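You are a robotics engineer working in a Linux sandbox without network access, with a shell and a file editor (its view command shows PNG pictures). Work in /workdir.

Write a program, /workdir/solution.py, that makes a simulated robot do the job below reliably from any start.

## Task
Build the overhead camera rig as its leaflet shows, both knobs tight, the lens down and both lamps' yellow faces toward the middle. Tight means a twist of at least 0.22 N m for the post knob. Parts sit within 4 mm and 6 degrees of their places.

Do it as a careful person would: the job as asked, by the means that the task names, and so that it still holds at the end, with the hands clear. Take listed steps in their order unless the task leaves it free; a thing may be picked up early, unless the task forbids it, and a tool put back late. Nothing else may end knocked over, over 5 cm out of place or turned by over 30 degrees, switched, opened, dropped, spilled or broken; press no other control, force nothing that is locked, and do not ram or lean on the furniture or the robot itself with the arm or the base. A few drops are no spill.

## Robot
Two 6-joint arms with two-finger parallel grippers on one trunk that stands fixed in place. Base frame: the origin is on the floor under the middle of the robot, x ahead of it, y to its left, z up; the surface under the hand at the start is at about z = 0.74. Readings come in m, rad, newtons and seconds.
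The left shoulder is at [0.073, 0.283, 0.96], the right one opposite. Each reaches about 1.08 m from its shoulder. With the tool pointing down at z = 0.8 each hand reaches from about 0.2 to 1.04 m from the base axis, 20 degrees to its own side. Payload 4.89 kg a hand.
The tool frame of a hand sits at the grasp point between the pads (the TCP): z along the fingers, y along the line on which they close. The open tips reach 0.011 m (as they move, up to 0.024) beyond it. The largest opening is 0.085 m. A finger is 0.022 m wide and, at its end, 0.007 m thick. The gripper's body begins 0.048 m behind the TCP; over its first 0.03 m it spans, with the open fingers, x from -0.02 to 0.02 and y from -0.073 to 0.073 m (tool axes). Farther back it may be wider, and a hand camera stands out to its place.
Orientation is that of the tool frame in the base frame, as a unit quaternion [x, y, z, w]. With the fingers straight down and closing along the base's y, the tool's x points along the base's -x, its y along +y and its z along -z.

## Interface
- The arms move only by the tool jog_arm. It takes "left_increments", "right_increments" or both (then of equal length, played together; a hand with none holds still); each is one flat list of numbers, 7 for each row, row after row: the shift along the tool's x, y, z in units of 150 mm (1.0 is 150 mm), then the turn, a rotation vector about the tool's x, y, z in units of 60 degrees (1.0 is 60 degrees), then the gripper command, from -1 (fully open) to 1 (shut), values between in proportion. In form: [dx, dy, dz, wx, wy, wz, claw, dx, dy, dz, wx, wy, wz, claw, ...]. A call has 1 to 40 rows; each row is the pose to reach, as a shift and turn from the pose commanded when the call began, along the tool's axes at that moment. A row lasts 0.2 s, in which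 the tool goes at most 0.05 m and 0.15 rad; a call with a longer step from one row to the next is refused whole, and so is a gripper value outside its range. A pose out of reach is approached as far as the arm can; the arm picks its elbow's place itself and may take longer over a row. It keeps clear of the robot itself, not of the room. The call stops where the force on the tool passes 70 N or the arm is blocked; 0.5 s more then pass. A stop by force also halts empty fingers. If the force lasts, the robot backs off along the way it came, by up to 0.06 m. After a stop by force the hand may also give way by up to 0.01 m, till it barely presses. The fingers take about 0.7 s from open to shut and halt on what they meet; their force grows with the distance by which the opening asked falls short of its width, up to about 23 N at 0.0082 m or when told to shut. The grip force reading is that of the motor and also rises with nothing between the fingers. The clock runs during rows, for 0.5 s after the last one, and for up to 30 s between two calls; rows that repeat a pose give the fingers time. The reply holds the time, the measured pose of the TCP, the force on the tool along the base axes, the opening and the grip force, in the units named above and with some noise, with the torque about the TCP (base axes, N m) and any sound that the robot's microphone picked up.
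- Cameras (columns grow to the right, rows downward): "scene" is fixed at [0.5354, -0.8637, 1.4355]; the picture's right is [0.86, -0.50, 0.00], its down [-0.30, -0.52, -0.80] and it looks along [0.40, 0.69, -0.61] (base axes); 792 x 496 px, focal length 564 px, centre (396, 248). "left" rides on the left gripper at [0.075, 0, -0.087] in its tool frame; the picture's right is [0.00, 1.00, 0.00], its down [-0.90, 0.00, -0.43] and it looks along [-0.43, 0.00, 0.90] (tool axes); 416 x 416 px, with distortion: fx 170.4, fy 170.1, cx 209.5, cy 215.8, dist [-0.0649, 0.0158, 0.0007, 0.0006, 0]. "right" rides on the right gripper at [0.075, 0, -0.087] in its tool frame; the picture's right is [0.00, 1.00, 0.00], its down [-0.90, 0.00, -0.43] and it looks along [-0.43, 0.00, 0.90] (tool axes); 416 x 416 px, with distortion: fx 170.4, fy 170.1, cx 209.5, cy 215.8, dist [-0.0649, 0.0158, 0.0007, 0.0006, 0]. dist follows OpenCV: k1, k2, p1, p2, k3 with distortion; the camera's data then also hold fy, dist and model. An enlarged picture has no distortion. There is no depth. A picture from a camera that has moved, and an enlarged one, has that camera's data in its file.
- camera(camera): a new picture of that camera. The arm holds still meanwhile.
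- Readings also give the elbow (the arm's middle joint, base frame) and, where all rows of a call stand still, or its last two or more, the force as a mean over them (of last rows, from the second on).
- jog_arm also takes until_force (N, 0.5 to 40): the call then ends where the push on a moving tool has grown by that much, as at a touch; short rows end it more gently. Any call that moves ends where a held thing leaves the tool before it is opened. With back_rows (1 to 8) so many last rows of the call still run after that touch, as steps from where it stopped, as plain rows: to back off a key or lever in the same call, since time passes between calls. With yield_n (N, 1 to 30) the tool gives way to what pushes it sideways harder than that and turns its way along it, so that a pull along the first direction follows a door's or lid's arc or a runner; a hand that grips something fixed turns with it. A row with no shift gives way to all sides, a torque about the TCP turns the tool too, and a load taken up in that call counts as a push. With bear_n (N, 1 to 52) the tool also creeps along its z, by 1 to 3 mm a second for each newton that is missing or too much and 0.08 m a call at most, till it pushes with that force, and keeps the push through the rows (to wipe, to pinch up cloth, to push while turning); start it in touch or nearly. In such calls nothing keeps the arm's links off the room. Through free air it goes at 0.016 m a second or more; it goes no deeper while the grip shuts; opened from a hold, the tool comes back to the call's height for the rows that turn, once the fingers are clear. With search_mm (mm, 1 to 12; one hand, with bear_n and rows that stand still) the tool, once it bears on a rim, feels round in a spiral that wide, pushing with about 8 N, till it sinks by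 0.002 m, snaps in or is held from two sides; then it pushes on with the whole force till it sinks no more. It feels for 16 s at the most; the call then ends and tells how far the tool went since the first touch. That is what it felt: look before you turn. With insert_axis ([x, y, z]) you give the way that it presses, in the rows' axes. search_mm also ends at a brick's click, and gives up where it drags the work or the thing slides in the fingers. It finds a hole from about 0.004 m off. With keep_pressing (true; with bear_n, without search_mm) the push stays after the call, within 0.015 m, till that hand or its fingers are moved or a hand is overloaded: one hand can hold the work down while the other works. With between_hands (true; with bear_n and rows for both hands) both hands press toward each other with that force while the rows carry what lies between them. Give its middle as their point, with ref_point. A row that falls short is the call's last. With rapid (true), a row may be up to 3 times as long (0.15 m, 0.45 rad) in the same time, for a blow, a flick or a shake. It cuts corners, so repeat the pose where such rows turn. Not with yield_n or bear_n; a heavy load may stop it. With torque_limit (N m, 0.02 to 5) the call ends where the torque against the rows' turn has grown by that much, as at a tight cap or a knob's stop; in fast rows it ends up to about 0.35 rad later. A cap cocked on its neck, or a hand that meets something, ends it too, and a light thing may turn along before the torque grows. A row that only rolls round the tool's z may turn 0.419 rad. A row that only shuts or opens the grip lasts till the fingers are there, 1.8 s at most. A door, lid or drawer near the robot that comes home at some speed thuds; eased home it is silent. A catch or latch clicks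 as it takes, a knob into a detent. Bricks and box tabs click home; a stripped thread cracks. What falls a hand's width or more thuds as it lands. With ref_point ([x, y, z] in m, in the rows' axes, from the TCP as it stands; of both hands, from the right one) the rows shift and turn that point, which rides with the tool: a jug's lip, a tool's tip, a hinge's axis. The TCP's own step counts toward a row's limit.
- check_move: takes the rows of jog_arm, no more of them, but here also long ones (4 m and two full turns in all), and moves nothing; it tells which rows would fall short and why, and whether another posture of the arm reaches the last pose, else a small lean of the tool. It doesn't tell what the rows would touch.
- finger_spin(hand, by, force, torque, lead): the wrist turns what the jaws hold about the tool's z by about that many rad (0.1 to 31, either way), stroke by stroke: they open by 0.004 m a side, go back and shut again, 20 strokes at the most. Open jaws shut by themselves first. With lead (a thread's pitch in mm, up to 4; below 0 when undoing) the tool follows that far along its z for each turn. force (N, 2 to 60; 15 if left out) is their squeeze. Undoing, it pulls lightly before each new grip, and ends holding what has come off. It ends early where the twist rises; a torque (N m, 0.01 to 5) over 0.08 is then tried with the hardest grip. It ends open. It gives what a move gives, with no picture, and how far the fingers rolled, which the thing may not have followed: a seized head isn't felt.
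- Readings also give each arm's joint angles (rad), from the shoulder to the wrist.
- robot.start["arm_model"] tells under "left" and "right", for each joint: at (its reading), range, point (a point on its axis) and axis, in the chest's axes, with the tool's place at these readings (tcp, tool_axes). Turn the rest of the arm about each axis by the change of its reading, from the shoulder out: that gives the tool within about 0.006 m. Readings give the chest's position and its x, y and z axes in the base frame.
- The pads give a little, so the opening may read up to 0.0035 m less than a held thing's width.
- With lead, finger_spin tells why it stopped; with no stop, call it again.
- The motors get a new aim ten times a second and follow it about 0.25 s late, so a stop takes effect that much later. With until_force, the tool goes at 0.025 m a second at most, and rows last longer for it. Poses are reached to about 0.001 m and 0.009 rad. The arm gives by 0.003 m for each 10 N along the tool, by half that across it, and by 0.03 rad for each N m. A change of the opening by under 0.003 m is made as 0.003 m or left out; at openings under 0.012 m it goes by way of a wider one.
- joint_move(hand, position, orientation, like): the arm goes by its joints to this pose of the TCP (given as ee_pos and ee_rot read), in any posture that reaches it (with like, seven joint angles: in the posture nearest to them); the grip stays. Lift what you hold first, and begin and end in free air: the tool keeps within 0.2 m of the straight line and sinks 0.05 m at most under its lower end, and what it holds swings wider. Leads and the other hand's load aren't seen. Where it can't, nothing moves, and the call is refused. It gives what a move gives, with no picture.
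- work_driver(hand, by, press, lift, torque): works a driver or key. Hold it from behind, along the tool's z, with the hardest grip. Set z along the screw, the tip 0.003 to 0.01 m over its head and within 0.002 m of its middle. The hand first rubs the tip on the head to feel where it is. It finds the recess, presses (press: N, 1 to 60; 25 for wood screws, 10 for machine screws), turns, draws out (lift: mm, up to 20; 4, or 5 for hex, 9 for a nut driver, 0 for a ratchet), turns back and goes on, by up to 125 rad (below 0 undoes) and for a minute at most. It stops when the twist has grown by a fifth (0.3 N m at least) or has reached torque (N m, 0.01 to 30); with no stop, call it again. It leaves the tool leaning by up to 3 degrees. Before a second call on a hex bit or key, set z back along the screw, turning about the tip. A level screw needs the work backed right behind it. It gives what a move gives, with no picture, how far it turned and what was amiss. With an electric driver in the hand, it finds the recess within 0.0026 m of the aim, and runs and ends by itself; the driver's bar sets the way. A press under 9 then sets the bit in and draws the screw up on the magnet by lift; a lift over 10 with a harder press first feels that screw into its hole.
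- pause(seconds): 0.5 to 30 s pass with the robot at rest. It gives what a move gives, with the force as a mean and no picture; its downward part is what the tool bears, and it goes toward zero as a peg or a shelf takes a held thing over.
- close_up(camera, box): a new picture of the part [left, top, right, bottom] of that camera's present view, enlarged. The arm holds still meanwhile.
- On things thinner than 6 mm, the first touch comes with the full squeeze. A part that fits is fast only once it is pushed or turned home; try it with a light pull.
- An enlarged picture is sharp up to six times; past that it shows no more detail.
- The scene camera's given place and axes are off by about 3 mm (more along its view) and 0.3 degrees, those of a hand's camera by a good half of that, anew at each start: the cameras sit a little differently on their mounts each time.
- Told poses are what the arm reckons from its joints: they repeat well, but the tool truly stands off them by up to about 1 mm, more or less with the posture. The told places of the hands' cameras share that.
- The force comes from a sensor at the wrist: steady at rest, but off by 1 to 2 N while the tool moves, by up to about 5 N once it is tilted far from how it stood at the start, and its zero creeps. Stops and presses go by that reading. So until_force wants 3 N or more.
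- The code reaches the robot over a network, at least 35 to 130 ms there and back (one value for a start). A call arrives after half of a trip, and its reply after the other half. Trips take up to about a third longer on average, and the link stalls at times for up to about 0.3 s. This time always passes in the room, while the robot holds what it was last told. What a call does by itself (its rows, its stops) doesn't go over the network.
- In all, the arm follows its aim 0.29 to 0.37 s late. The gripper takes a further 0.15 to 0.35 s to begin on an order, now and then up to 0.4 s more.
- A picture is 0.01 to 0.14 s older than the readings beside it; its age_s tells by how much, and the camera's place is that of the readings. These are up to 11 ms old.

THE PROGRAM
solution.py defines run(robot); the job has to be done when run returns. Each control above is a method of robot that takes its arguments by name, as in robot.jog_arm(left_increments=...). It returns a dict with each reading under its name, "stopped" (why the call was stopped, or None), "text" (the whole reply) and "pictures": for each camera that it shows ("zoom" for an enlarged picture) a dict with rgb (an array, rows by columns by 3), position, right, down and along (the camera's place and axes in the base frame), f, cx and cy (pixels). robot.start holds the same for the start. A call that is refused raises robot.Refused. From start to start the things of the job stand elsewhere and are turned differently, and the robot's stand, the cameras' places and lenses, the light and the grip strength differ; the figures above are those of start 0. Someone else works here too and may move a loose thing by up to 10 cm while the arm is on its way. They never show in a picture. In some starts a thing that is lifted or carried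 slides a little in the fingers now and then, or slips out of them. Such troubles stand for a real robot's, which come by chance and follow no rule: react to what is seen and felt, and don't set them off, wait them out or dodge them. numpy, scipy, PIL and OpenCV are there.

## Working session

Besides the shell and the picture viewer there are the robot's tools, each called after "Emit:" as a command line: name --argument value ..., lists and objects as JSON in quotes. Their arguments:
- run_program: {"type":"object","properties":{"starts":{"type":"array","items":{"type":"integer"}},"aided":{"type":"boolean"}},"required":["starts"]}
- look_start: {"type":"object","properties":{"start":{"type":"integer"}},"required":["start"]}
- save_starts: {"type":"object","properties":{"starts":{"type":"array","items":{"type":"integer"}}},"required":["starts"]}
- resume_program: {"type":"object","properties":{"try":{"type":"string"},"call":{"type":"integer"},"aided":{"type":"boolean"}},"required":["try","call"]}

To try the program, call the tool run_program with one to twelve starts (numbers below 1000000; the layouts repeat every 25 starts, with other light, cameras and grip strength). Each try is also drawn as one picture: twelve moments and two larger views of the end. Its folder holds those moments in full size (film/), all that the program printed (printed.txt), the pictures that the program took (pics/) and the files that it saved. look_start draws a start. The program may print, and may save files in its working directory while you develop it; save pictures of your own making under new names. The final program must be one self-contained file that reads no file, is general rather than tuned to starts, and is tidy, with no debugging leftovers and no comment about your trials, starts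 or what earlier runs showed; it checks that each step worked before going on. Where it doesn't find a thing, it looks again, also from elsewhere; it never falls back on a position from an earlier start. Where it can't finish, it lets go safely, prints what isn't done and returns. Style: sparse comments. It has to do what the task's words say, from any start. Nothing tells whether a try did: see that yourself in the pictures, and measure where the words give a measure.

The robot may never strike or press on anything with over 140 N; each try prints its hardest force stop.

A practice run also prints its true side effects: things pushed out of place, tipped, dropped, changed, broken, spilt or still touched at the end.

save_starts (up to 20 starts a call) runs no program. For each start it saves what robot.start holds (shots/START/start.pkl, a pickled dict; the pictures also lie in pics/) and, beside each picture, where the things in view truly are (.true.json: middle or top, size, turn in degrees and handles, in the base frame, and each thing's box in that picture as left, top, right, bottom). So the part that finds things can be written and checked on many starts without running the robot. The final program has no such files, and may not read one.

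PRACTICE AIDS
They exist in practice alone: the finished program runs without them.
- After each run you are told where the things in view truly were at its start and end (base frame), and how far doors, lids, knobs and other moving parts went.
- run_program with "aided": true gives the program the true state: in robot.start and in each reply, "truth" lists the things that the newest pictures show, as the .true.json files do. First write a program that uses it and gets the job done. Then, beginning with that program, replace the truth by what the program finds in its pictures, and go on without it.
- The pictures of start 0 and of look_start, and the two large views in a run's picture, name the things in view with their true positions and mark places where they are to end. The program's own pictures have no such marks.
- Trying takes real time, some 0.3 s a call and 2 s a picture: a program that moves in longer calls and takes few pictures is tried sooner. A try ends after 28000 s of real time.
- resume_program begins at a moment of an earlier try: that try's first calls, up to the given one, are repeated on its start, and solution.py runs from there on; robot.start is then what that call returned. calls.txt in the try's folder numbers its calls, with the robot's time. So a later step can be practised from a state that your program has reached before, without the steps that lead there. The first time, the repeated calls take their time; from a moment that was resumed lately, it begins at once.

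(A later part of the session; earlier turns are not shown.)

```bash
cd /workdir && cat src/70_hands*
```

```text
# ---------------------------------------------------------------- looking closely, taking and putting

VIEW_OFFSETS = np.array(list(itertools.product((BACK, 0.075), (0, 0.03, 0.07), (0, -0.04, 0.04), (0.028, 0.014, 0))))
SPIN, PITCH, TIGHT = 14.0, 1.25 * MM, 0.45
HOPS = np.vstack([np.zeros((1, 3)), circle(1.7, 0, n=6)[[0, 3, 1, 4, 2, 5]], circle(3.2, 0, n=10)]) * MM


class Lost(Trouble):
    def __init__(self, part):
        super().__init__(f"the {part.kind.name} is not where it was")
        self.part = part


def nearest_alike(kind, T, reference):
    copies = T @ kind.symmetries
    return copies[np.sum(copies[:, :3, :3] * reference[:3, :3], axis=(1, 2)).argmax()]


def apart(kind, A, B):
    """How far two poses of a part differ, in place and in angle."""
    A = nearest_alike(kind, A, B)
    angle = angle_between(A[:3, 2], B[:3, 2]) if kind.turns > 4 else norm(rotvec(A[:3, :3].T @ B[:3, :3]))
    return norm(apply(A, kind.middle) - apply(B, kind.middle)), angle


def sits_right(kind, T, home):
    shift = apply(T, kind.middle) - apply(home, kind.middle)
    return norm(shift[:2]) < 3 * MM and abs(shift[2]) < 4 * MM and apart(kind, T, home)[1] < 5 * DEG


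def padded(points, margin):
    return np.vstack([points + margin * d for d in (X, Y, Z, -X, -Y, -Z)])


def outline_of(part):
    corners = part.kind.shape.corners
    return apply(part.T, corners[::1 + len(corners) // 60])


class Hands:
    def __init__(self, robot):
        self.link = Link(robot)
        self.arms = {arm.side: arm for arm in (Arm(self.link, name) for name in HANDS)}
        self.layout = Layout()

    def space(self, arm):
        return Space(arm, self.layout.table, self.layout.besides(arm.load), self.arms[-arm.side])

    def go(self, arm, T):
        stopped = arm.play(Router(self.space(arm), arm.T, T).rows())
        if stopped and arm.load and "left the tool" in stopped:
            self.check_load(arm)
            stopped = arm.play(Router(self.space(arm), arm.T, T).rows())
        if stopped or norm(arm.T[:3, 3] - T[:3, 3]) > 0.01:
            raise Trouble(f"the {arm.name} arm did not arrive ({stopped})")

    def park(self, arm):
        T = pose(DOWN, (0.44, arm.side * 0.6, 1.06))
        if norm(arm.T[:3, 3] - T[:3, 3]) > 0.02:
            self.go(arm, T)

    def withdraw(self):
        for arm in self.arms.values():
            self.park(arm)

    def engage(self, side, opening):
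        """The arm of that side, with the other one out of its way."""
        self.park(self.arms[-side])
        self.arms[side].jaws(opening)
        return self.arms[side]

    def bodies_besides(self, *parts):
        return [part.body for part in self.layout.parts if part not in parts]

    def stereo(self, arm, tools, part, points, margin):
        """Two enlarged pictures of points on a part, from either side of a spot near one of the tool poses."""
        offsets = np.tile(VIEW_OFFSETS, (len(tools), 1))
        back, rise, along, aside = offsets.T[..., None]
        tools = np.repeat(tools, len(VIEW_OFFSETS), axis=0)
        tools = shifted(tools, Z * rise - tools[:, :3, 2] * back + tools[:, :3, 0] * along)
        pairs = np.stack([shifted(tools, side * tools[:, :3, 1] * aside) for side in SIDES], axis=1)
        costs = 5 * norm((tools @ arm.mount)[:, :3, 3] - points.mean(0)) - 30 * aside[:, 0] + 2 * np.abs(along[:, 0])
        costs[~self.space(arm).allows(pairs, 0.012).all(1)] = np.inf
        best, bodies = (np.inf, backed(np.stack([tools[0]] * 2), 0)), self.bodies_besides(part)
        for k in np.argsort(costs):
            if costs[k] >= best[0]:
                break
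            hidden = 1 - np.mean([arm.sees(T, points, bodies) for T in pairs[k]])
            best = min(best, (costs[k] + 1.5 * hidden + 9 * (hidden > 0.97), pairs[k]), key=lambda option: option[0])
        views = []
        for T in sorted(best[1], key=lambda T: norm(T[:3, 3] - arm.T[:3, 3])):
            self.go(arm, T)
            views.append(arm.look(padded(points, margin), margin=2))
        return views

    def measure_loose(self, arm, part, tool):
        """Measures a loose part anew from close by; tells whether it lay about as thought."""
        views = self.stereo(arm, [tool], part, outline_of(part), 12 * MM)
        level = abs(outline_of(part)[:, 2].min() - TABLE) < 5 * MM and not part.askew
        views = views if level else past_plate(views, self.layout.parts)
        found = fit_resting(part.kind, part.T, views, self.bodies_besides(part), 8 * MM, True, 3 * MM, 1e-4 if level else 0.1)
        seen = max(found, key=lambda other: other.score * (1 if apart(part.kind, other.T, part.T)[1] < 1 else 0.8))
        T = nearest_alike(part.kind, seen.T, part.T)
        note("  loose", part.kind.name, [round(other.score, 2) for other in found], step(flat(*part.middle), T, part.T))
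        if seen.score < 0.2:
            raise Lost(part)
        shift, turn = apart(part.kind, T, part.T)
        self.layout.move(part, T)
        return shift < 7 * MM and turn < 8 * DEG

    def measure_fixed(self, arm, part, tools, site, radius):
        """The pose of a part of the rig as this arm sees it round the site."""
        shape = part.kind.shape
        points = apply(part.T, shape.corners)
        points = points[norm(points - site) < radius]
        views = self.stereo(arm, tools, part, points[::1 + len(points) // 40], 8 * MM)
        tilt = MM / norm(shape.bounds[1] - part.kind.middle)
        frame = pose(None, site)
        turn = np.pi / 5 if part.kind.name == "knob" else 0.0
        fit = fit_edges(shape, part.T, views, frame, [4.5 * MM] * 3 + [0, 0, turn],
                        [3 * MM] * 3 + [tilt, tilt, 2 * tilt + turn], self.bodies_besides(part))
        note("  fixed", part.kind.name, round(fit.score, 2), fit.count, step(frame, fit.T, part.T), fit.sigma[:3] * 1000)
        return fit

    def check_load(self, arm):
        """Makes sure that the load is still held, and follows it if it has slid; tells whether it has."""
        part = arm.load
        kind, shape, (rock, spin) = part.kind, part.kind.shape, part.kind.play
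        part.T = arm.T @ arm.held
        if not arm.holds:
            raise Trouble(f"the {kind.name} has left the fingers")
        view = arm.look(padded(outline_of(part), 6 * MM), margin=2)
        tool = view.tool
        T, closing = tool @ arm.gripped, tool[:3, 1]
        across = unit(np.cross(closing, Z))
        frame = pose(np.stack([across, closing, np.cross(across, closing)], axis=1), apply(tool, Z * (tip(arm.width) - 8 * MM)))
        firm = refine_edges(shape, tool @ arm.held, [view], frame, [0.07 * MM] * 3 + [rock / 8, 0.001, spin / 8], prior=T)
        spans, loose = [6 * MM, 0, 6 * MM, 0, 6 * DEG, spin * (spin > 0.1)], [4 * MM, 0.5 * MM, 4 * MM, rock, 0.1, spin]
        sunk = fit_edges(shape, T, [view], frame, [0, *spans[1:]], [0.3 * MM, 0.3 * MM, MM, rock, 0.012, spin])
        fit = fit_edges(shape, T, [view], frame, spans, loose)
        if fit.score < 0.42:
            view = arm.look(padded(outline_of(Part(kind, T)), 0.035), margin=2)
            wide = fit_edges(shape, shifted(T, -Z * 0.01), [view], frame, [0.028, 0, 0.028, 0, 0.6, 0],
                             [0.03, 0.5 * MM, 0.03, rock, 0.5, spin])
            view = arm.look(padded(outline_of(Part(kind, wide.T)), 6 * MM), margin=2)
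            wide = refine_edges(shape, wide.T, [view], frame, loose)
            note("  wide", round(wide.score, 2), wide.count, arm.pinches(shape, wide.T), step(frame, wide.T, T))
            if arm.pinches(shape, wide.T) and wide.count > 0.4 * fit.count and wide.score > fit.score + 0.04:
                fit = wide
        best = max((firm, 1.0), (sunk, 0.84), (fit, 0.75), key=lambda option: option[0].score * option[1])[0]
        slid = best is not firm
        note("  load", "" if not slid else "SUNK" if best is sunk else "SLID", [round(f.score, 2) for f in (firm, sunk, fit)], step(frame, best.T, T), arm.width)
        if max(fit.score, firm.score) < min(0.35, 0.65 * arm.clearest):
            raise Trouble(f"the {kind.name} does not show in the fingers")
        part.T, arm.held, arm.clearest = best.T, inverse(tool) @ best.T, max(arm.clearest, best.score)
        if slid:
            arm.gripped = arm.held
        return slid

    def close_in(self, arm, part, goal):
        self.go(arm, backed(goal))
        view = arm.look(padded(outline_of(part), 8 * MM))
        last = refine_edges(part.kind.shape, part.T, [view], pose(None, goal[:3, 3]), [MM] * 3 + [0.005] * 3, self.bodies_besides(part))
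        note("  last", round(last.score, 2), last.count)
        if last.count > 30 and last.score < 0.2:
            raise Lost(part)
        start = backed(goal, 0.028)
        stopped = arm.glide(start, step=0.005, until_force=8)
        if not stopped:
            arm.settle(start)
            stopped = arm.glide(shifted(arm.T, goal[:3, 3] - arm.T[:3, 3]), step=0.004, until_force=6)
        if stopped:
            arm.glide(backed(goal))
            raise Trouble("the fingers met something")

    def take(self, arm, part, carry):
        """Lifts a part; tells if instead it lay so differently that a new plan is needed."""
        grip = inverse(part.T) @ carry.take
        if not self.measure_loose(arm, part, carry.take):
            return False
        self.close_in(arm, part, part.T @ grip)
        arm.grip(max(0.0, carry.width - part.kind.squash * MM))
        note("  grip", arm.name, arm.width, carry.width, untwist(inverse(part.T @ grip) @ arm.T) * 1000)
        if not -0.2 * carry.width - 3 * MM < arm.width - carry.width < 3 * MM:
            raise Trouble(f"the fingers did not get the {part.kind.name}")
        arm.load, arm.grip_width, arm.clearest = part, arm.width, 0.42
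        arm.held = arm.gripped = twist(untwist(inverse(arm.T) @ part.T @ grip) * [1, 0, 1, 0, 1, 0]) @ inverse(grip)
        arm.glide(shifted(arm.T, Z * LIFT), step=0.008)
        self.check_load(arm)
        return True

    def way_to_put(self, arm, T, rise, support=None):
        """The cost, the part's pose and the opening for putting the load at a pose with the hold it has."""
        kind, parts = arm.load.kind, self.layout.besides(arm.load)
        copies = T @ kind.symmetries
        supports = [part for part in parts if support and part.kind is support]
        costs, openings = tool_access(arm.side, copies @ inverse(arm.held), np.full(len(copies), arm.width), rise,
                                      self.layout.table, parts, supports, lenience=1.4 * MM)
        return costs.min(), copies[costs.argmin()], openings[costs.argmin()]

    def bring(self, arm, T, height, support=None):
        """Carries the load to that height over a pose, high at first in case it has slid."""
        for _ in range(5):
            cost, T, opening = self.way_to_put(arm, T, height, support)
            if not np.isfinite(cost):
                break
            tools = np.array([shifted(T, Z * (height + extra)) @ inverse(arm.held) for extra in (0.035, 0.02, 0.008, 0)])
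            allowed = self.space(arm).allows(tools, 0.0)
            self.go(arm, tools[allowed.argmax() if allowed.any() else -1])
            if self.check_load(arm):
                continue
            stopped = arm.glide(tools[-1], step=0.005, until_force=6)
            if not self.check_load(arm) and not stopped:
                return T, opening
        raise Trouble(f"the {arm.load.kind.name} cannot be put as it is held")

    def lower(self, arm, by, force):
        return arm.glide(shifted(arm.T, -Z * by), step=0.0013, hold=0, until_force=force)

    def let_go(self, arm, opening):
        arm.jaws(opening)
        arm.load = None
        arm.glide(backed(arm.T), step=0.01)

    def set_down(self, arm, place):
        part = arm.load
        over, opening = self.bring(arm, shifted(place, Z * SAG), 5 * MM)
        self.lower(arm, 16 * MM, 4)
        note("  set down", (arm.T @ arm.held)[2, 3] - place[2, 3], arm.force)
        tool = arm.T
        self.let_go(arm, opening)
        part.T, part.askew = shifted(over, -Z * SAG), False
        if part.kind.rest_of(place):
            self.layout.forget(part)
            raise Trouble(f"the {part.kind.name} is not upright yet")
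        self.measure_loose(arm, part, tool)

    def set_aside(self, arm):
        """Lays the load on a free place, whichever way the hold allows."""
        part = arm.load
        arm.glide(shifted(arm.T, Z * (part.kind.depth * MM + HOVER)), step=0.004, until_force=12)
        self.check_load(arm)
        for rest in part.kind.rests:
            for _, place in itertools.islice(self.layout.free_places(part, part.T, self.layout.besides(part), rest), 40):
                if self.way_to_put(arm, shifted(place, Z * SAG), LIFT)[0] < 1.5:
                    return self.set_down(arm, place)
        raise Trouble(f"there is no place for the {part.kind.name}")

    def drop_off(self, arm):
        """Lowers a load of unknown pose over a free place till it touches, and lets go."""
        part = arm.load
        for _, place in itertools.islice(self.layout.free_places(part, part.T, self.layout.besides(part), part.kind.rests[0]), 40):
            T = pose(arm.T[:3, :3], apply(place, part.kind.middle) * [1, 1, 0] + Z * (TABLE + 0.15))
            if self.space(arm).allows(np.array([T, shifted(T, -Z * 0.06)]), 0.01).all():
                self.go(arm, T)
                break
        for _ in range(4):
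            if arm.glide(shifted(arm.T, -Z * 0.06), step=0.002, hold=0, until_force=5):
                break
        self.layout.forget(part)
        self.let_go(arm, min(OPEN, arm.width + SLACKS[0]))

    def hook(self, arm, touch, choice):
        """Hangs a corner of the tilted hood over the lamp's top and swings the rest of it down from there."""
        corners = rectangle(25, 13, 0) * MM
        corner = corners[np.argsort(norm(apply(touch, corners) - shoulder(arm.side)))[choice % 4]]
        out = np.sign(corner)

        def tool(tilt, aside, height):
            swing = pose(rot(np.cross(Z, out * [6.5, 12, 0]) * DEG * tilt), corner + (out * aside + Z * height) * MM)
            return touch @ swing @ pose(None, -corner) @ inverse(arm.held)
        stops = [shifted(arm.T, Z * 5 * MM), tool(1, 3.3, 5), tool(1, 3.3, -3.3), tool(1, -3, -3.3), tool(0, -3, -4), tool(0, 0, -8)]
        arm.glide(stops[0], step=0.005)
        if arm.play([T for A, B in zip(stops, stops[1:]) for T in [*line(A, B, 0.003), B, B]], until_force=10):
            arm.glide(shifted(arm.T, Z * 0.012), step=0.005)
            arm.glide(stops[0], step=0.005)

    def insert(self, arm, home):
        """Lowers the load into its seat; where it meets the rim, it feels for the hole and tries round about."""
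        kind = arm.load.kind
        depth, seated = kind.depth * MM, kind.proud * MM + 2.2 * MM

        def height():
            return (arm.T @ arm.held)[2, 3] - home[2, 3]

        ahead = arm.T[:3, 0] - arm.T[:3, 2] * np.sign(arm.T[2, 0])
        for tried, hop in enumerate(apply(flat(0, 0, 0, np.arctan2(ahead[1], ahead[0])), HOPS)):
            entry = shifted(home, hop + Z * (depth + 5 * MM)) @ inverse(arm.held)
            arm.glide(entry, step=0.005)
            arm.settle(entry, arm.held[:3, 3])
            off = step(home, arm.T @ arm.held, home)
            stopped = self.lower(arm, depth + 11 * MM, 4 if kind.gentle else 7)
            note("  probe", hop[:2] * 1000, off, "->", round(height() * 1000, 1), bool(stopped))
            if kind.name == "hood" and abs(height() - depth) < 4 * MM:
                self.hook(arm, shifted(home, hop / 2 + Z * (height() + 0.5 * MM)), tried)
                note("  hook", round(height() * 1000, 1))
            begun = seated < height() < depth - 4 * MM
            if kind.feel and (begun or (seated < height() < depth + 3 * MM and not hop.any())):
                arm.play([arm.T] * 2, bear_n=20, search_mm=4, insert_axis=(-arm.T[2, :3]).tolist())
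                note("  search", step(home, arm.T @ arm.held, home))
                stopped = None
            elif begun:
                stopped = self.lower(arm, height() + 9 * MM, 7 if kind.gentle else 20)
                note("  push", round(height() * 1000, 1), bool(stopped))
            if not stopped or not arm.holds:
                self.check_load(arm)
            if height() < -4 * MM:
                raise Trouble(f"the {kind.name} did not meet its seat")
            if height() < seated:
                return
            arm.glide(shifted(arm.T, Z * (depth + 5 * MM - height())), step=0.005)
            self.check_load(arm)
        raise Trouble(f"the {kind.name} does not go into its seat")

    def tighten(self, arm, home, proud):
        """Spins the knob down its stud, with the hand set right over it again after each few turns."""
        top = arm.T[2, 3] - home[2, 3] - proud
        arm.load = None
        for spins in range(1, 8):
            reply = self.link.call("finger_spin", hand=arm.name, by=SPIN, force=15, torque=TIGHT, lead=PITCH / MM)
            arm.claw = 1 - 2 * arm.width / OPEN
            note("  spin", (arm.T[:3, 3] - home[:3, 3]) * 1000, reply["fingers rolled"], reply["stopped"])
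            if reply["stopped"]:
                return "torque" in reply["stopped"]
            left = max(0.0, proud - spins * SPIN / (2 * np.pi) * PITCH)
            arm.glide(flat(*(home[:3, 3] + Z * (top + left)), yaw_of(arm.T @ pose(DOWN))) @ pose(DOWN), step=0.004)
        return False
```

```bash
cd /workdir && cat src/80_job*
```

```text
# ---------------------------------------------------------------- the job

SURVEY_SPOTS = {1: ((0.56, 0.42), (0.79, 0.42), (0.77, 0.12), (0.56, 0.12)),
                -1: ((0.56, -0.48), (0.79, -0.48), (0.77, -0.18), (0.56, -0.18))}
SURVEY_CHANGES = ((0, 0, 0), (-0.03, 0.05, 20), (0.0, -0.05, -20))
TILES = ((4, 10, 212, 218), (204, 10, 412, 218), (4, 130, 212, 338), (204, 130, 412, 338))
TRIES = 6


class Job(Hands):
    def __init__(self, robot):
        super().__init__(robot)
        self.surveys = 0

    def pictures_of_table(self, side):
        arm, views = self.engage(side, OPEN), []
        dx, dy, turn = SURVEY_CHANGES[self.surveys % len(SURVEY_CHANGES)]
        R = rot(turn * DEG * Z) @ rot(-15 * DEG * Y) @ DOWN
        for x, y in SURVEY_SPOTS[side]:
            self.go(arm, pose(R, np.array([x + dx, y + dy, 1.15]) - R @ arm.mount[:3, 3]))
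            if arm.mount is arm.told_mount:
                arm.calibrate()
            views += [arm.picture(box) for box in TILES]
        if arm.wood is None:
            arm.wood = wood_tone(views)
        for view in views:
            view.wood = arm.wood
        return views

    def pictures_round(self, spot):
        spot = np.r_[spot[:2], TABLE + 0.02]
        arm, views = self.engage(min(SIDES, key=lambda side: norm(spot - shoulder(side))), OPEN), []
        for lean in ((0, -40), (30, -15), (0, 15), (-30, -15)):
            R = rot(np.r_[lean, 0] * DEG) @ DOWN
            tools = np.array([pose(R, spot - R @ (arm.mount[:3, 3] + Z * away)) for away in (0.26, 0.32, 0.38)])
            for T in tools[self.space(arm).allows(tools, 0.025)][:1]:
                self.go(arm, T)
                views.append(arm.look(padded(spot[None], 0.1)))
        return views

    def review(self, views):
        """Follows the base if it has shifted, and forgets the loose parts that have gone from their places."""
        layout = self.layout
        if len(layout.rig) == 1:
            layout.seats[0].part = None
        for part in layout.loose + layout.rig[:1]:
            best = past_plate(views_of(part.kind, part.T, views), layout.besides(part))
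            seen = fit_resting(part.kind, part.T, best, self.bodies_besides(part), flips=False)[0]
            if part is layout.base:
                note("base seen", round(seen.score, 2), step(part.T, seen.T, part.T))
                if seen.score > 0.3 and apart(part.kind, seen.T, part.T)[0] > 2.5 * MM:
                    layout.move(part, seen.T)
            elif seen.score < 0.3 and not part.askew:
                note("gone", part.kind.name, round(seen.score, 2))
                layout.forget(part)

    def look_at_seats(self, views):
        """Finds missing parts that stand on their seats."""
        layout = self.layout
        for seat in layout.seats[1:]:
            if seat.kind in layout.missing and not seat.part and seat.on.part:
                home = seat.on.part.T @ seat.T
                fit = fit_edges(seat.kind.shape, home, views_of(seat.kind, home, views), home, [5 * MM] * 3 + [0] * 3,
                                [3 * MM, 3 * MM, 6 * MM, 0.03, 0.03, 0.1], self.bodies_besides())
                fill = colour_match(seat.kind, fit.T, views_of(seat.kind, home, views), self.bodies_besides())[0]
                note("at seat", seat.kind.name, round(fit.score, 2), fit.count, round(fill, 2))
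                if fit.score > 0.45 and fill > 0.8:
                    layout.parts.append(Part(seat.kind, fit.T, askew=not sits_right(seat.kind, fit.T, home)))
                    seat.part = None if layout.parts[-1].askew else layout.parts[-1]

    def survey(self):
        layout = self.layout
        views = [view for side in SIDES for view in self.pictures_of_table(side)]
        self.surveys += 1
        again = self.surveys > 1
        if not again:
            layout.table.map_outline(views)
        self.review(views)
        if layout.missing:
            found = detect(views, layout.table, layout.missing, layout.parts, again)
            if again:
                note("rough", [(part.kind.name, round(part.score, 2), part.middle * 1000, part.T[2, :3]) for part in found])
                sure = [part.kind for part in found if part.score > 0.4]
                spots = [spot for kind, spot in layout.traces.items() if layout.missing.count(kind) > sure.count(kind)]
                for spot in spots + [part.middle for part in found]:
                    views += self.pictures_round(spot)
                found = detect(views, layout.table, layout.missing, layout.parts, again)
            layout.parts += found
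            note("found", [(part.kind.name, round(part.score, 2), part.middle * 1000, part.T[2, :3]) for part in found] if again else len(found))
            self.look_at_seats(views)
        layout.table.map_clutter(views, layout.parts)
        if layout.missing:
            raise Trouble("not found: " + ", ".join(kind.name for kind in layout.missing))

    def stage(self, part, carry, place):
        """Sets a part down at another place on the table."""
        if carry is None:
            part, carry, place = self.layout.clearing(part)
            note("CLEAR", part.kind.name)
        arm = self.engage(carry.side, carry.take_opening)
        if self.take(arm, part, carry):
            self.set_down(arm, place)

    def drag(self, goal, hands):
        layout = self.layout
        for slack in np.linspace(1, 2.5, 6):
            shift, turn = apart(layout.base.kind, layout.base.T, goal)
            if shift < 5 * MM * slack and turn < 1.5 * DEG * slack:
                return
            way, holds = layout.drag(goal, hands)
            grips = {self.arms[side]: inverse(way[0]) @ tools[0] for side, (tools, _) in holds.items()}
            self.withdraw()
            for arm, grip in grips.items():
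                arm.jaws(holds[arm.side][1].min())
                tool = layout.base.T @ grip
                fit = self.measure_fixed(arm, layout.base, [tool], tool[:3, 3], 0.1)
                if fit.score < 0.25:
                    raise Lost(layout.base)
                self.close_in(arm, layout.base, fit.T @ grip)
                arm.grip()
                if abs(arm.width - 30.8 * MM) > 3 * MM:
                    raise Trouble("the fingers did not get the socket")
            start = layout.base.T
            count = int(max(norm(apply(way[-1], SOCKETS) - apply(start, SOCKETS))) / 0.006) + 1
            poses = between(start, way[-1], np.minimum(np.arange(1, count + 3) / count, 1))
            stopped = self.link.play({arm: list(poses @ inverse(start) @ arm.T) for arm in grips})
            note("  dragged", stopped, [arm.force for arm in grips])
            layout.move(layout.base, way[-1])
            for arm in grips:
                arm.jaws(holds[arm.side][1].min())
            views = []
            for arm in grips:
                arm.glide(backed(arm.T), step=0.01)
                views.append(arm.look(padded(outline_of(layout.base), 0.01)))
            seen = fit_resting(layout.base.kind, layout.base.T, views, self.bodies_besides(layout.base), 8 * MM, False)[0]
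            note("  base", round(seen.score, 2), seen.T[:3, 3] * 1000, yaw_of(seen.T) / DEG)
            layout.move(layout.base, seen.T)
        raise Trouble("the base does not come to its place")

    def place_base(self):
        layout = self.layout
        layout.seats[0].part = bases_among(layout.parts)[0]
        for _ in range(6):
            pulled, goal, way, blockers = layout.base_way()
            if not blockers:
                break
            seat = layout.last_seat(blockers[0].kind)
            note("BLOCKER", seat.kind.name)
            self.stage(blockers[0], *layout.staging(blockers[0], seat, goal, [Part(layout.base.kind, T) for T in way[::2]])[1:])
        else:
            raise Trouble("the base's way does not come clear")
        self.drag(pulled, 1)
        self.drag(goal, 2)
        layout.order_twins()

    def fetch_far_parts(self):
        """Brings forward what the rig would shut in."""
        layout = self.layout
        for part in layout.loose:
            seat = layout.last_seat(part.kind)
            if layout.shut_in(part, seat):
                cost, carry, place = layout.staging(part, seat, layout.base.T)
                note("FETCH", part.kind.name, cost)
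                if carry:
                    self.stage(part, carry, place)

    def find_seat(self, arm, seat, tool):
        """Where a part has to end, as the arm that brings it sees the place."""
        home = seat.on.part.T @ seat.T
        mouth = home[:3, 3] + Z * seat.kind.depth * MM
        anchors = [(stud.part, apply(stud.part.T, Z * 192 * MM), 0.03) for stud in seat.studs]
        anchors = anchors or [(seat.on.part, mouth, 0.09 if seat.kind.name == "dish" else max(0.04, norm(seat.kind.shape.bounds[1, :2]) + 0.012))]
        found = []
        for part, site, radius in anchors:
            tools = [shifted(tool, (site - mouth) * share) for share in ((0, 0.4, 0.8, 1.2) if seat.studs else (0,))]
            fit = self.measure_fixed(arm, part, tools, site, radius)
            if fit.score < 0.25:
                raise Trouble(f"the {part.kind.name} is not where it was")
            found.append(apply(fit.T @ inverse(part.T), site))
        along = found[1] - found[0] if seat.studs else (fit.T @ seat.T)[:3, 0]
        return flat(*(np.mean(found, axis=0) - Z * seat.kind.depth * MM), np.arctan2(along[1], along[0]))

    def mount(self, seat, part, carry):
        kind = part.kind
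        arm = self.engage(carry.side, carry.take_opening)
        home = self.find_seat(arm, seat, carry.put)
        if not self.take(arm, part, carry):
            return
        turned, opening = self.bring(arm, home, kind.depth * MM + 6 * MM, seat.on.kind)
        self.insert(arm, turned)
        tool = arm.T
        seat.tight = kind.name == "knob" and self.tighten(arm, turned, kind.proud * MM)
        self.let_go(arm, opening)
        part.T, part.askew = home, False
        fit = self.measure_fixed(arm, part, [tool], part.middle, 0.2)
        note("  VERIFY", kind.name, round(fit.score, 2), (apply(fit.T, kind.middle) - part.middle) * 1000, round(apart(kind, fit.T, home)[1] / DEG, 1))
        if fit.score < 0.22:
            raise Lost(part)
        part.T, part.askew = fit.T, not sits_right(kind, fit.T, home)
        if part.askew:
            raise Trouble(f"the {kind.name} does not sit right")
        seat.part = part

    def retighten(self, seat):
        """Turns a knob that is on its stud already."""
        layout, knob = self.layout, seat.part
        puts = layout.puts(seat, layout.base.T, [part for part in layout.rig if part is not knob], layout.loose)
        side = min(SIDES, key=lambda side: puts[side].costs.min())
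        best = puts[side].costs.argmin()
        arm, tool = self.engage(side, puts[side].openings[best]), puts[side].tools[best]
        knob.T = self.measure_fixed(arm, knob, [tool], knob.middle, 0.2).T
        self.close_in(arm, knob, shifted(tool, knob.T[:3, 3] - seat.nominal(layout.base.T)[:3, 3]))
        seat.tight = self.tighten(arm, knob.T, 0.0)
        self.let_go(arm, puts[side].openings[best])

    def assemble(self):
        layout = self.layout
        for kind in KINDS.values():
            if kind.name in ("dish", "post") and any(part.kind is kind for part in layout.loose):
                self.fetch_far_parts()
            for _ in range(8):
                undone = [seat for seat in layout.seats if seat.kind is kind and not seat.done]
                if not undone:
                    break
                if undone[0].part:
                    self.retighten(undone[0])
                    continue
                seat, part, carry = layout.pairing(kind)[0]
                cost, first, place = layout.staging(part, seat, layout.base.T) if carry.cost > 2 else (np.inf, None, None)
                if np.isfinite(carry.cost) and carry.cost < cost + 1:
                    note("MOUNT", kind.name, round(carry.cost, 2), carry.side, "lean", [round(np.arccos(-T[2, 2]) / DEG) for T in (carry.take, carry.put)], "t", self.link.readings["t"])
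                    self.mount(seat, part, carry)
                else:
                    note("STAGE", kind.name, cost)
                    self.stage(part, first, place)
            else:
                raise Trouble(f"the {kind.name} does not get to its seat")

    def free_hands(self):
        for arm in self.arms.values():
            if arm.load and arm.holds:
                try:
                    self.set_aside(arm)
                except Trouble as trouble:
                    note("aside failed", trouble)
                    if arm.load and arm.holds:
                        self.drop_off(arm)
            if arm.load:
                self.layout.forget(arm.load)
                arm.load = None
            if arm.shut:
                arm.jaws(min(OPEN, arm.width + SLACKS[1]))
                arm.glide(backed(arm.T), step=0.005, until_force=10)

    def work(self):
        self.free_hands()
        self.survey()
        if len(self.layout.rig) < 2:
            self.place_base()
        self.assemble()


def run(robot):
    job, failures = Job(robot), []
    while failures.count(len(job.layout.rig)) < TRIES:
        try:
            job.work()
            break
        except Exception as trouble:
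            print("Trouble:", trouble)
            if not isinstance(trouble, Trouble): note(traceback.format_exc()[-900:])
            failures.append(len(job.layout.rig))
            if isinstance(trouble, Lost) and trouble.part not in job.layout.rig[1:]:
                job.layout.forget(trouble.part)
    for last in (job.free_hands, job.withdraw):
        try:
            last()
        except Trouble as trouble:
            print("Trouble:", trouble)
    undone = [seat.kind.name for seat in job.layout.seats if not seat.done]
    print("Not done: " + ", ".join(undone) if undone else "The rig is built.")
```

```bash
cd /workdir && cat src/50_arm* src/45_detect*
```

```text
# ---------------------------------------------------------------- driving an arm

class Trouble(Exception):
    """Something did not go as planned; a new look and a new try may mend it."""


def between(A, B, shares):
    shares = np.asarray(shares, float)[:, None]
    out = np.repeat(A[None], len(shares), axis=0)
    out[:, :3, :3] = A[:3, :3] @ rot(shares * rotvec(A[:3, :3].T @ B[:3, :3]))
    out[:, :3, 3] += shares * (B[:3, 3] - A[:3, 3])
    return out


def line(A, B, step):
    turn = norm(rotvec(A[:3, :3].T @ B[:3, :3]))
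    count = int(max(norm(B[:3, 3] - A[:3, 3]) / step, turn / min(0.13, step * 8))) + 1
    return list(between(A, B, np.arange(1, count + 1) / count))


class Link:
    """The robot's controls, with its newest readings."""

    def __init__(self, robot):
        self.robot = robot
        self.readings = robot.start

    def call(self, control, **arguments):
        try:
            reply = getattr(self.robot, control)(**arguments)
        except self.robot.Refused as refusal:
            raise Trouble(f"{control} was refused: {refusal}") from None
        if "t" in reply:
            self.readings = reply
        return reply

    def play(self, paths, **options):
        """Takes each arm through its tool poses and tells why it stopped early, if it did."""
        origins = {arm: arm.T for arm in paths}
        for first in range(0, len(next(iter(paths.values()))), 40):
            rows = {}
            for arm, path in paths.items():
                part = np.array(path[first:first + 40])
                steps = untwist(inverse(origins[arm]) @ part) / np.repeat([0.15, np.pi / 3], 3)
                rows[arm.name + "_increments"] = np.c_[steps, np.full(len(part), arm.claw)].ravel().tolist()
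                origins[arm] = part[-1]
            stopped = self.call("jog_arm", **rows, **options)["stopped"]
            if stopped:
                return stopped
        return None


class Arm:
    def __init__(self, link, name):
        self.link, self.name = link, name
        self.side = 1 if name == "left" else -1
        self.bias = np.eye(4)
        self.lens = View(link.readings["pictures"][name], name)
        self.mount = self.told_mount = inverse(self.T) @ self.lens.told
        self.wood = None
        self.claw = -1.0
        self.shut = False
        self.load = None
        self.held = self.gripped = None
        self.grip_width = self.clearest = 0.0

    def reading(self, what):
        return np.array(self.link.readings[f"{self.name}_{what}"], float)

    @property
    def reckoned(self):
        return pose(Rotation.from_quat(self.reading("ee_rot")).as_matrix(), self.reading("ee_pos"))

    @property
    def T(self):
        return self.reckoned @ self.bias

    @property
    def joints(self):
        return solve_joints(self.side, self.T)[0]

    @property
    def width(self):
        return float(self.reading("grip_width"))

    @property
    def force(self):
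        return self.reading("ft_force")

    @property
    def holds(self):
        return self.width > 0.4 * self.grip_width

    @property
    def balls(self):
        """Balls in the tool's frame that cover the gripper and its load."""
        balls = hand_balls(round(self.width / MM))
        if self.load is None:
            return balls
        own = self.load.kind.shape.balls
        return np.vstack([balls, np.c_[apply(self.held, own[:, :3]), own[:, 3]]])

    def play(self, path, **options):
        return self.link.play({self: path}, **options)

    def glide(self, T, step=0.015, hold=2, **options):
        return self.play(line(self.T, T, step) + [T] * hold, **options)

    def jaws(self, width):
        self.claw, self.shut = float(np.clip(1 - 2 * width / OPEN, -1, 1)), False
        self.play([self.T])
        self.play([self.T] * 2)

    def grip(self, width=0.0):
        self.jaws(width)
        self.shut = True

    def pinches(self, shape, T):
        """Whether both pads would touch a shape at that pose."""
        half, end = self.width / 2 / MM, tip(self.width) / MM
        pads = [patch((-8, 0, 8), [k * half], end - np.arange(0, 36, 4)) for k in (-1, 1)]
        return all(shape.distance(apply(inverse(T) @ self.T, pad)).min() < 2.5 * MM for pad in pads)

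    def settle(self, goal, point=(0, 0, 0)):
        """Trims the pose, in the steps that the arm can make, so that a point of the tool's frame comes right."""
        for _ in range(4):
            error = inverse(self.T) @ goal
            turn = rotvec(error[:3, :3])
            turn[np.abs(turn) < 0.0048] = 0
            shift = apply(error, point) - rot(turn) @ point
            shift[np.abs(shift) < 0.65 * MM] = 0
            if not (turn.any() or shift.any()):
                return
            self.glide(self.T @ pose(rot(turn), shift), step=0.008)

    def picture(self, box):
        reply = self.link.call("close_up", camera=self.name, box=[int(v) for v in box])
        view = View(reply["pictures"]["zoom"], self.name)
        view.tool = view.told @ inverse(self.told_mount)
        self.bias = inverse(self.reckoned) @ view.tool
        view.T = view.tool @ self.mount
        view.blinds = [(hand_shape(round(self.width / MM)), view.tool)]
        view.wood = self.wood
        return view

    def sees(self, tool, points, bodies):
        """Which of the points the camera would show with the tool at that pose."""
        self.lens.T = tool @ self.mount
        hidden = self.lens.hidden(points, [(hand_shape(round(self.width / MM)), tool), *bodies])
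        return self.lens.inside(self.lens.project(points), 8) & ~hidden

    def look(self, points, margin=10):
        """An enlarged picture of those of the points that the camera sees."""
        self.lens.T = self.T @ self.mount
        uv = self.lens.project(points)
        uv = uv[self.lens.inside(uv) & ((points - self.lens.eye) @ self.lens.T[:3, 2] > 0.02)]
        if not len(uv):
            raise Trouble("the place is out of the camera's view")
        size = np.clip(np.ptp(uv, axis=0).max() + 2 * margin, 72, self.lens.size.min() - 4)
        corner = np.clip((uv.min(0) + uv.max(0) - size) / 2, 2, self.lens.size - 2 - size)
        return self.picture([*corner, *(corner + size)])

    def calibrate(self):
        """Finds where the camera truly sits, from how it sees the open pads."""
        pads = pad_edges(round(self.width / MM, 1))
        view = self.look(apply(self.T, pads.points), margin=16)
        view.T, view.blinds = view.told, []
        fit = fit_edges(pads, self.T, [view], self.T, [7 * MM] * 3 + [0] * 3, [4 * MM] * 3 + [0.001] * 3)
        if fit.score > 0.45:
            self.mount = inverse(fit.T) @ view.told


# ---------------------------------------------------------------- finding parts by colour and outline

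COLOURS = ("wood", "red", "yellow", "blue", "pale", "grey", "dark")
CELL = 4 * MM
PLATE = 12 * MM
LEVELS = np.array([4, 10, 17, 25, 35, 48, 63, 76]) * MM
AREA = np.array([[0.54, -0.76], [1.34, 0.68]])
EASIEST_FIRST = ("base", "bar", "camera", "dish", "cradle", "knob", "windscreen", "hood", "post", "lamp", "microphone")


def tones(view):
    light = np.log(view.smooth(0.8) + 8)
    return np.dstack([light[..., 0] - light[..., 1], light[..., 1] - light[..., 2], light[..., 1]])


def wood_tone(views):
    """The commonest warm hue in the pictures, with its usual brightness."""
    pixels = np.vstack([tones(view)[::4, ::4].reshape(-1, 3) for view in views])
    pixels = pixels[(pixels[:, 0] + pixels[:, 1] > 0.38) & (pixels[:, 2] > 3.8)]
    for spread in (0.2, 0.1, 0.05):
        pixels = pixels[norm(pixels[:, :2] - np.median(pixels[:, :2], axis=0)) < spread]
    return np.median(pixels, axis=0)


def colours(view):
    if view.labels is None:
        red, yellow, light = np.moveaxis(tones(view) - view.wood, 2, 0)
        wood = (np.abs(red) < 0.08) & (np.abs(yellow) < 0.11) & (light > -0.9) & (light < 0.45)
        tests = [wood, red > 0.35, yellow > 0.3, red < -0.38, light > -0.05, light > -0.62]
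        view.labels = np.select(tests, range(len(tests)), len(tests)).astype(np.uint8)
    return view.labels


def bases_among(parts):
    return [part for part in parts if part.kind.name == "base"]


def past_plate(views, parts):
    """The pictures with the base's plate counted as table, so that what has fallen onto it shows."""
    views = [copy(view) for view in views]
    for base, view in itertools.product(bases_among(parts), views):
        view.labels = colours(view) * ~(view.mask([base.body], 2) & painted(colours(view), ("grey",)))
        view.floor = base.kind.shape.solids[0]
    return views


def painted(labels, paint):
    return np.array([name in paint for name in COLOURS])[labels]


def gather(view, image, points):
    """Which points lie in the picture, and the image's values there."""
    uv = np.vstack([np.round(view.project(some)).astype(np.int16) for some in np.array_split(points, 1 + len(points) // 30000)])
    inside = np.flatnonzero(view.inside(uv, 0)).astype(np.int32)
    return inside, image[uv[inside, 1], uv[inside, 0]]


class Volume:
    """For cells just above the table: what each picture shows there."""

    def __init__(self, views, table, bases):
        self.axes = [np.arange(low, high, CELL) for low, high in AREA.T]
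        cells = np.stack(np.meshgrid(*self.axes, TABLE + LEVELS, indexing="ij"), axis=-1, dtype=np.float32)
        self.floors = [(0.0, table.covers(cells[:, :, 0], 5 * MM))]
        self.floors += [(PLATE, base.kind.shape.distance(apply(inverse(base.T), cells[:, :, 0])) < 5 * MM) for base in bases]
        self.size = cells.shape[:3]
        self.views = views
        self.pixels = [gather(view, np.arange(view.size.prod(), dtype=np.int32).reshape(view.size[::-1]),
                              cells.reshape(-1, 3)) for view in views]
        self.share = None

    def count(self, known):
        """The share of the pictures that show each colour in a cell, where no known part is in the way."""
        votes = np.zeros((len(COLOURS) + 1, np.prod(self.size)), np.uint8)
        for view, (inside, pixel) in zip(self.views, self.pixels):
            labels = np.where(view.mask(view.blinds + [part.body for part in known], 2), len(COLOURS), colours(view))
            votes[labels.ravel()[pixel], inside] += 1
        seen = votes[:-1].sum(0, np.float32)
        self.share = (votes[:-1] / np.maximum(seen, 1.5)).reshape(-1, *self.size)
        self.share[0][seen.reshape(self.size) == 0] = 0.2

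    def mean(self, cube, probes, yaw, spots):
        offset = np.round(apply(flat(0, 0, 0, yaw), probes)[:, :2] / CELL).astype(int)
        i, j = (np.clip(spots[:, None, k] + offset[:, k], 0, self.size[k] - 1) for k in (0, 1))
        return cube[i, j, np.searchsorted(LEVELS, probes[:, 2] - 1e-6)].mean(1)

    def propose(self, kind, rest, height, area):
        """Poses at which the part's colours fill its body and the table shows round it."""
        T = shifted(kind.resting(rest), Z * height)
        reach = np.abs(apply(T, kind.shape.corners)[:, :2]).max(0) + 14 * MM
        probes = np.stack(np.meshgrid(*[np.arange(-r, r, 2 * MM) for r in reach], LEVELS, indexing="ij"), axis=-1)
        local = apply(inverse(T), probes)
        gap = kind.shape.distance(local)
        under = np.minimum.accumulate(gap[..., ::-1], axis=2)[..., ::-1]
        shuffled = np.random.default_rng(0).permutation
        outer = shuffled(probes[(under > 7 * MM) & (under < 12 * MM)])[:60]
        zones = [(sum(self.share[COLOURS.index(name)] for name in paint),
                  shuffled(probes[(gap < -1.5 * MM) & (local[..., 2] > low * MM) & (local[..., 2] < high * MM)])[:60])
                 for paint, low, high in kind.zones or [(kind.paint, 0, 200)]]
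        free = np.minimum(self.share[0] * 2.5, 1)
        near = ndimage.maximum_filter(zones[0][0].max(2), 13) > 0.5
        spots = np.argwhere(near & area)
        whole = 2 * np.pi if kind.zones else np.pi
        yaws = [0.0] if kind.turns > 4 and abs(T[2, 2]) > 0.9 else np.arange(0, whole, 9 * MM / norm(reach))
        best, turn = np.zeros((2, *self.size[:2]))
        for yaw in yaws:
            at = spots[self.mean(zones[0][0], zones[0][1][:8], yaw, spots) > 0.35]
            filled = np.prod([self.mean(*zone, yaw, at) for zone in zones], axis=0) ** (2 / len(zones))
            score = filled * self.mean(free, outer, yaw, at)
            better = score > best[tuple(at.T)]
            best[tuple(at[better].T)], turn[tuple(at[better].T)] = score[better], yaw
        tops = np.argwhere((best == ndimage.maximum_filter(best, 9)) & (best > max(0.05, 0.3 * best.max())))
        tops = tops[np.argsort(-best[tuple(tops.T)])[:8]]
        return [flat(self.axes[0][i], self.axes[1][j], TABLE, turn[i, j]) @ T for i, j in tops]


def views_of(kind, T, views, most=6):
    """The pictures that show the most of a part."""
    points = apply(T, kind.shape.balls[:, :3])
    shown = [np.mean(view.inside(view.project(points), 6) & ~view.hidden(points))
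             / norm(points.mean(0) - view.eye) for view in views]
    return [views[k] for k in np.argsort(shown)[::-1][:most] if shown[k] > 0.25 * max(shown)]


def colour_match(kind, T, views, others=()):
    """How well the part's paint fills its outline and ends there, and how well its marks show (-1 to 1)."""
    fill, rim, marks = np.zeros(2), np.zeros(2), np.zeros(2)
    for view in views:
        labels = colours(view)
        paint = painted(labels, kind.paint)
        shown = ~view.mask([*view.blinds, *others], 1)
        grow = max(1, round(1.5 * MM * view.f[0] / norm(apply(T, kind.middle) - view.eye)))
        body = [(kind.shape, T)]
        inner, outer = view.mask(body) & shown, view.mask(body, 4 * grow) & ~view.mask(body, grow) & shown
        fill += np.sum(paint[inner] + 0.5 * (~paint[inner] & (labels[inner] > 0))), inner.sum()
        rim += np.sum((labels[outer] == 0) + 0.6 * (~paint[outer] & (labels[outer] > 0))), outer.sum()
        for colour, points in kind.marks:
            points = points[~kind.shape.hides(apply(inverse(T), view.eye), points, 0.0)]
            points = apply(T, points)
            label = gather(view, labels, points[~view.hidden(points, others)])[1]
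            marks += np.sum(np.where(label == COLOURS.index(colour), 1, -1)), len(label)
    return fill[0] / (fill[1] + 1), rim[0] / (rim[1] + 1), marks[0] / (marks[1] + 6)


def rated(kind, fit, views, others):
    fill, rim, marks = colour_match(kind, fit.T, views, others)
    return Part(kind, fit.T, fit.score * (fit.count > 20) * fill * rim * (1 + 0.3 * marks))


def fit_resting(kind, T, views, others=(), span=6 * MM, flips=True, rise=0.7 * MM, tilt=1e-4):
    """Fits a part that lies on a level, either way round where that makes a difference; the better one first."""
    extent = T[:3, :3] * (kind.shape.bounds[1] - kind.middle)
    long = extent[:2, np.argmax(norm(extent[:2].T))]
    frame = flat(*apply(T, kind.middle), np.arctan2(long[1], long[0]))
    spun = kind.turns == ROUND and abs(T[2, 2]) > 0.9
    turn = 0 if spun else np.pi / 5 if kind.turns == 5 else min(1.5 * span / norm(long), 0.5)
    sigmas = [0.02, 0.02, rise, tilt, tilt, 1e-4 if spun else 0.5]
    starts = [T]
    if flips and (kind.turns == 1 or abs(T[2, 2]) < 0.9):
        starts.append(frame @ flat(0, 0, 0, np.pi) @ inverse(frame) @ T)
    found = []
    for start in starts:
        slim = kind.name in ("post", "bar")
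        fit = fit_edges(kind.shape, start, views, frame, [0 if slim else span, span, 0, 0, 0, turn], sigmas, others)
        if slim:
            along = fit.T @ inverse(start) @ frame
            fit = fit_edges(kind.shape, fit.T, views, along, [span + 25 * MM, 0, 0, 0, 0, 0], sigmas, others)
        found.append(rated(kind, fit, views, others))
    return sorted(found, key=lambda part: -part.score)


def fit_leaning(kind, T, views, others):
    """Fits a part that may lie any way on others, by ever smaller random moves from a pose."""
    chance, shape = np.random.default_rng(0), kind.shape
    probes = kind.middle + 0.92 * (chance.permutation(shape.corners)[:80] - kind.middle)
    paints = [np.where(view.mask([*view.blinds, *others]), 0.6, painted(colours(view), kind.paint)).astype(np.float32) for view in views]
    sizes = np.repeat([7 * MM, min(0.4, 0.014 / norm(shape.bounds[1] - kind.middle))], 3)
    for size in 0.8 ** np.arange(10):
        frame = pose(None, apply(T, kind.middle))
        poses = frame @ twist(np.vstack([np.zeros(6), chance.normal(0, size * sizes, (500, 6))])) @ inverse(frame) @ T
        low = apply(poses, shape.corners)[..., 2].min(1) - TABLE
        poses[:, 2, 3] += np.clip(low, 0, 0.025) - low
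        votes, fill = np.zeros((2, len(poses)))
        for view, paint in zip(views, paints):
            pixels = size * 3 * MM * view.f[0] / norm(frame[:3, 3] - view.eye)
            votes += edge_votes(view, poses, *visible_edges(shape, T, view, others, most=80), np.clip(round(pixels), 1, 6))
            fill += sample(paint, view.project(apply(poses, probes))).mean(1)
        T = poses[np.argmax(votes * fill ** 6)]
    part = rated(kind, refine_edges(shape, T, views, frame, [4 * MM] * 3 + [0.1] * 3, others), views, others)
    part.askew = True
    return part


def overlap(a, b):
    return any(other.kind.shape.distance(apply(inverse(other.T) @ one.T, one.kind.shape.balls[:, :3])).min() < -2 * MM
               for one, other in ((a, b), (b, a)))


def detect(views, table, wanted, known, toppled=False):
    """The best matches for a list of kinds, clear of the known parts and of each other."""
    views = past_plate(views, known)
    volume = Volume(views, table, bases_among(known))
    taken, missing = [], list(wanted)
    for least in (0.4, 0.22):
        for kind in [KINDS[name] for name in EASIEST_FIRST if KINDS[name] in missing]:
            volume.count(known + taken)
            others = [part.body for part in known + taken]
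            guesses = []
            for rest, floor in itertools.product(kind.rests if toppled else kind.rests[:1], volume.floors):
                poses = [(T, views_of(kind, T, views)) for T in volume.propose(kind, rest, *floor)]
                matches = [(np.prod(colour_match(kind, T, best, others)[:2]), T, best) for T, best in poses]
                guesses += sorted(matches, key=lambda guess: -guess[0])[:8 if rest is kind.rests[0] else 3]
            found = []
            for match, T, best in sorted(guesses, key=lambda guess: -guess[0]):
                sure = [part for part in found if part.score > 0.45]
                if match < 0.25 or (len(sure) >= missing.count(kind) and not toppled):
                    break
                if toppled or not any(overlap(Part(kind, T), other) for other in sure):
                    found.append(fit_resting(kind, T, best, others)[0])
            if toppled and sum(part.score > 0.5 for part in found) < missing.count(kind):
                for _, T, best in sorted(guesses, key=lambda guess: -guess[0])[:6]:
                    found.append(fit_leaning(kind, T, best, others))
                    found[-1].score *= 0.85
            for part in sorted(found, key=lambda part: -part.score):
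                if kind in missing and part.score > least and not any(overlap(part, other) for other in known + taken):
                    taken.append(part)
                    missing.remove(kind)
    return taken


class Table:
    """The top's outline, and how far each place lies from the things on it that are no parts of the rig."""
    STEP = 10 * MM

    def __init__(self):
        axes = [np.arange(low, high, self.STEP) for low, high in AREA.T] + [TABLE + np.arange(0.005, 0.34, self.STEP)]
        self.cells = np.stack(np.meshgrid(*axes, indexing="ij"), axis=-1)
        self.gaps = np.ones(self.cells.shape[:3])
        self.front, self.back = AREA[:, 0]
        self.sides = None

    def map_outline(self, views):
        floor = self.cells[:, :, 0].reshape(-1, 3) * [1, 1, 0] + Z * TABLE
        wood, seen = np.zeros((2, len(floor)))
        for view in views:
            inside, label = gather(view, np.where(view.mask(view.blinds, 2), -1, colours(view).astype(int)), floor)
            wood[inside] += label == 0
            seen[inside] += label >= 0
        top = ndimage.binary_opening((wood > 0.7 * seen).reshape(self.cells.shape[:2]), np.ones((4, 4)))
        corners = floor[top.ravel(), :2]
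        self.sides = ConvexHull(corners).equations
        self.front, self.back = np.percentile(corners[:, 0], [0.5, 99.5]) + [-self.STEP, self.STEP]

    def inside(self, points):
        return self.STEP / 2 - (points[..., :2] @ self.sides[:, :2].T + self.sides[:, 2]).max(-1)

    def covers(self, points, margin=0.0):
        return self.inside(points) > margin

    def map_clutter(self, views, parts):
        points = self.cells.reshape(-1, 3)
        wood, other = np.zeros((2, len(points)))
        for view in views:
            masked = view.mask(view.blinds + [part.body for part in parts], 4)
            inside, label = gather(view, np.where(masked, -1, colours(view).astype(int)), points)
            wood[inside] += label == 0
            other[inside] += label > 0
        wood, other = wood.reshape(self.gaps.shape), other.reshape(self.gaps.shape)
        foot = (other[..., 0] >= 2) & (wood[..., 0] < 0.25 * other[..., 0]) & self.covers(self.cells[:, :, 0], self.STEP)
        foot = ndimage.binary_opening(foot, np.ones((2, 2)))
        solid = np.logical_and.accumulate(wood < 0.25 * other + 0.1, axis=2) & foot[..., None]
        solid[..., 8:] = ndimage.binary_opening(solid[..., 8:], np.ones((3, 3, 1)))
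        solid[..., :4] |= ndimage.binary_dilation(foot)[..., None]
        self.gaps = (ndimage.distance_transform_edt(~solid) - 0.7) * self.STEP if solid.any() else np.ones(solid.shape)

    def clutter(self, points):
        index = (points - self.cells[0, 0, 0]) / self.STEP
        above = np.maximum(points[..., 2] - self.cells[0, 0, -1, 2], 0)
        return ndimage.map_coordinates(self.gaps, np.moveaxis(index, -1, 0), order=1, mode="nearest") + above / 2

    def distance(self, points):
        """To the top, which may be thick, to the wall behind it and to the clutter."""
        ahead, above = self.front - points[..., 0], points[..., 2] - TABLE
        top = np.hypot(np.maximum(ahead, 0), np.maximum(above, 0)) + np.minimum(np.maximum(ahead, above), 0)
        return np.minimum(np.minimum(top, self.back - points[..., 0]), self.clutter(points))
```

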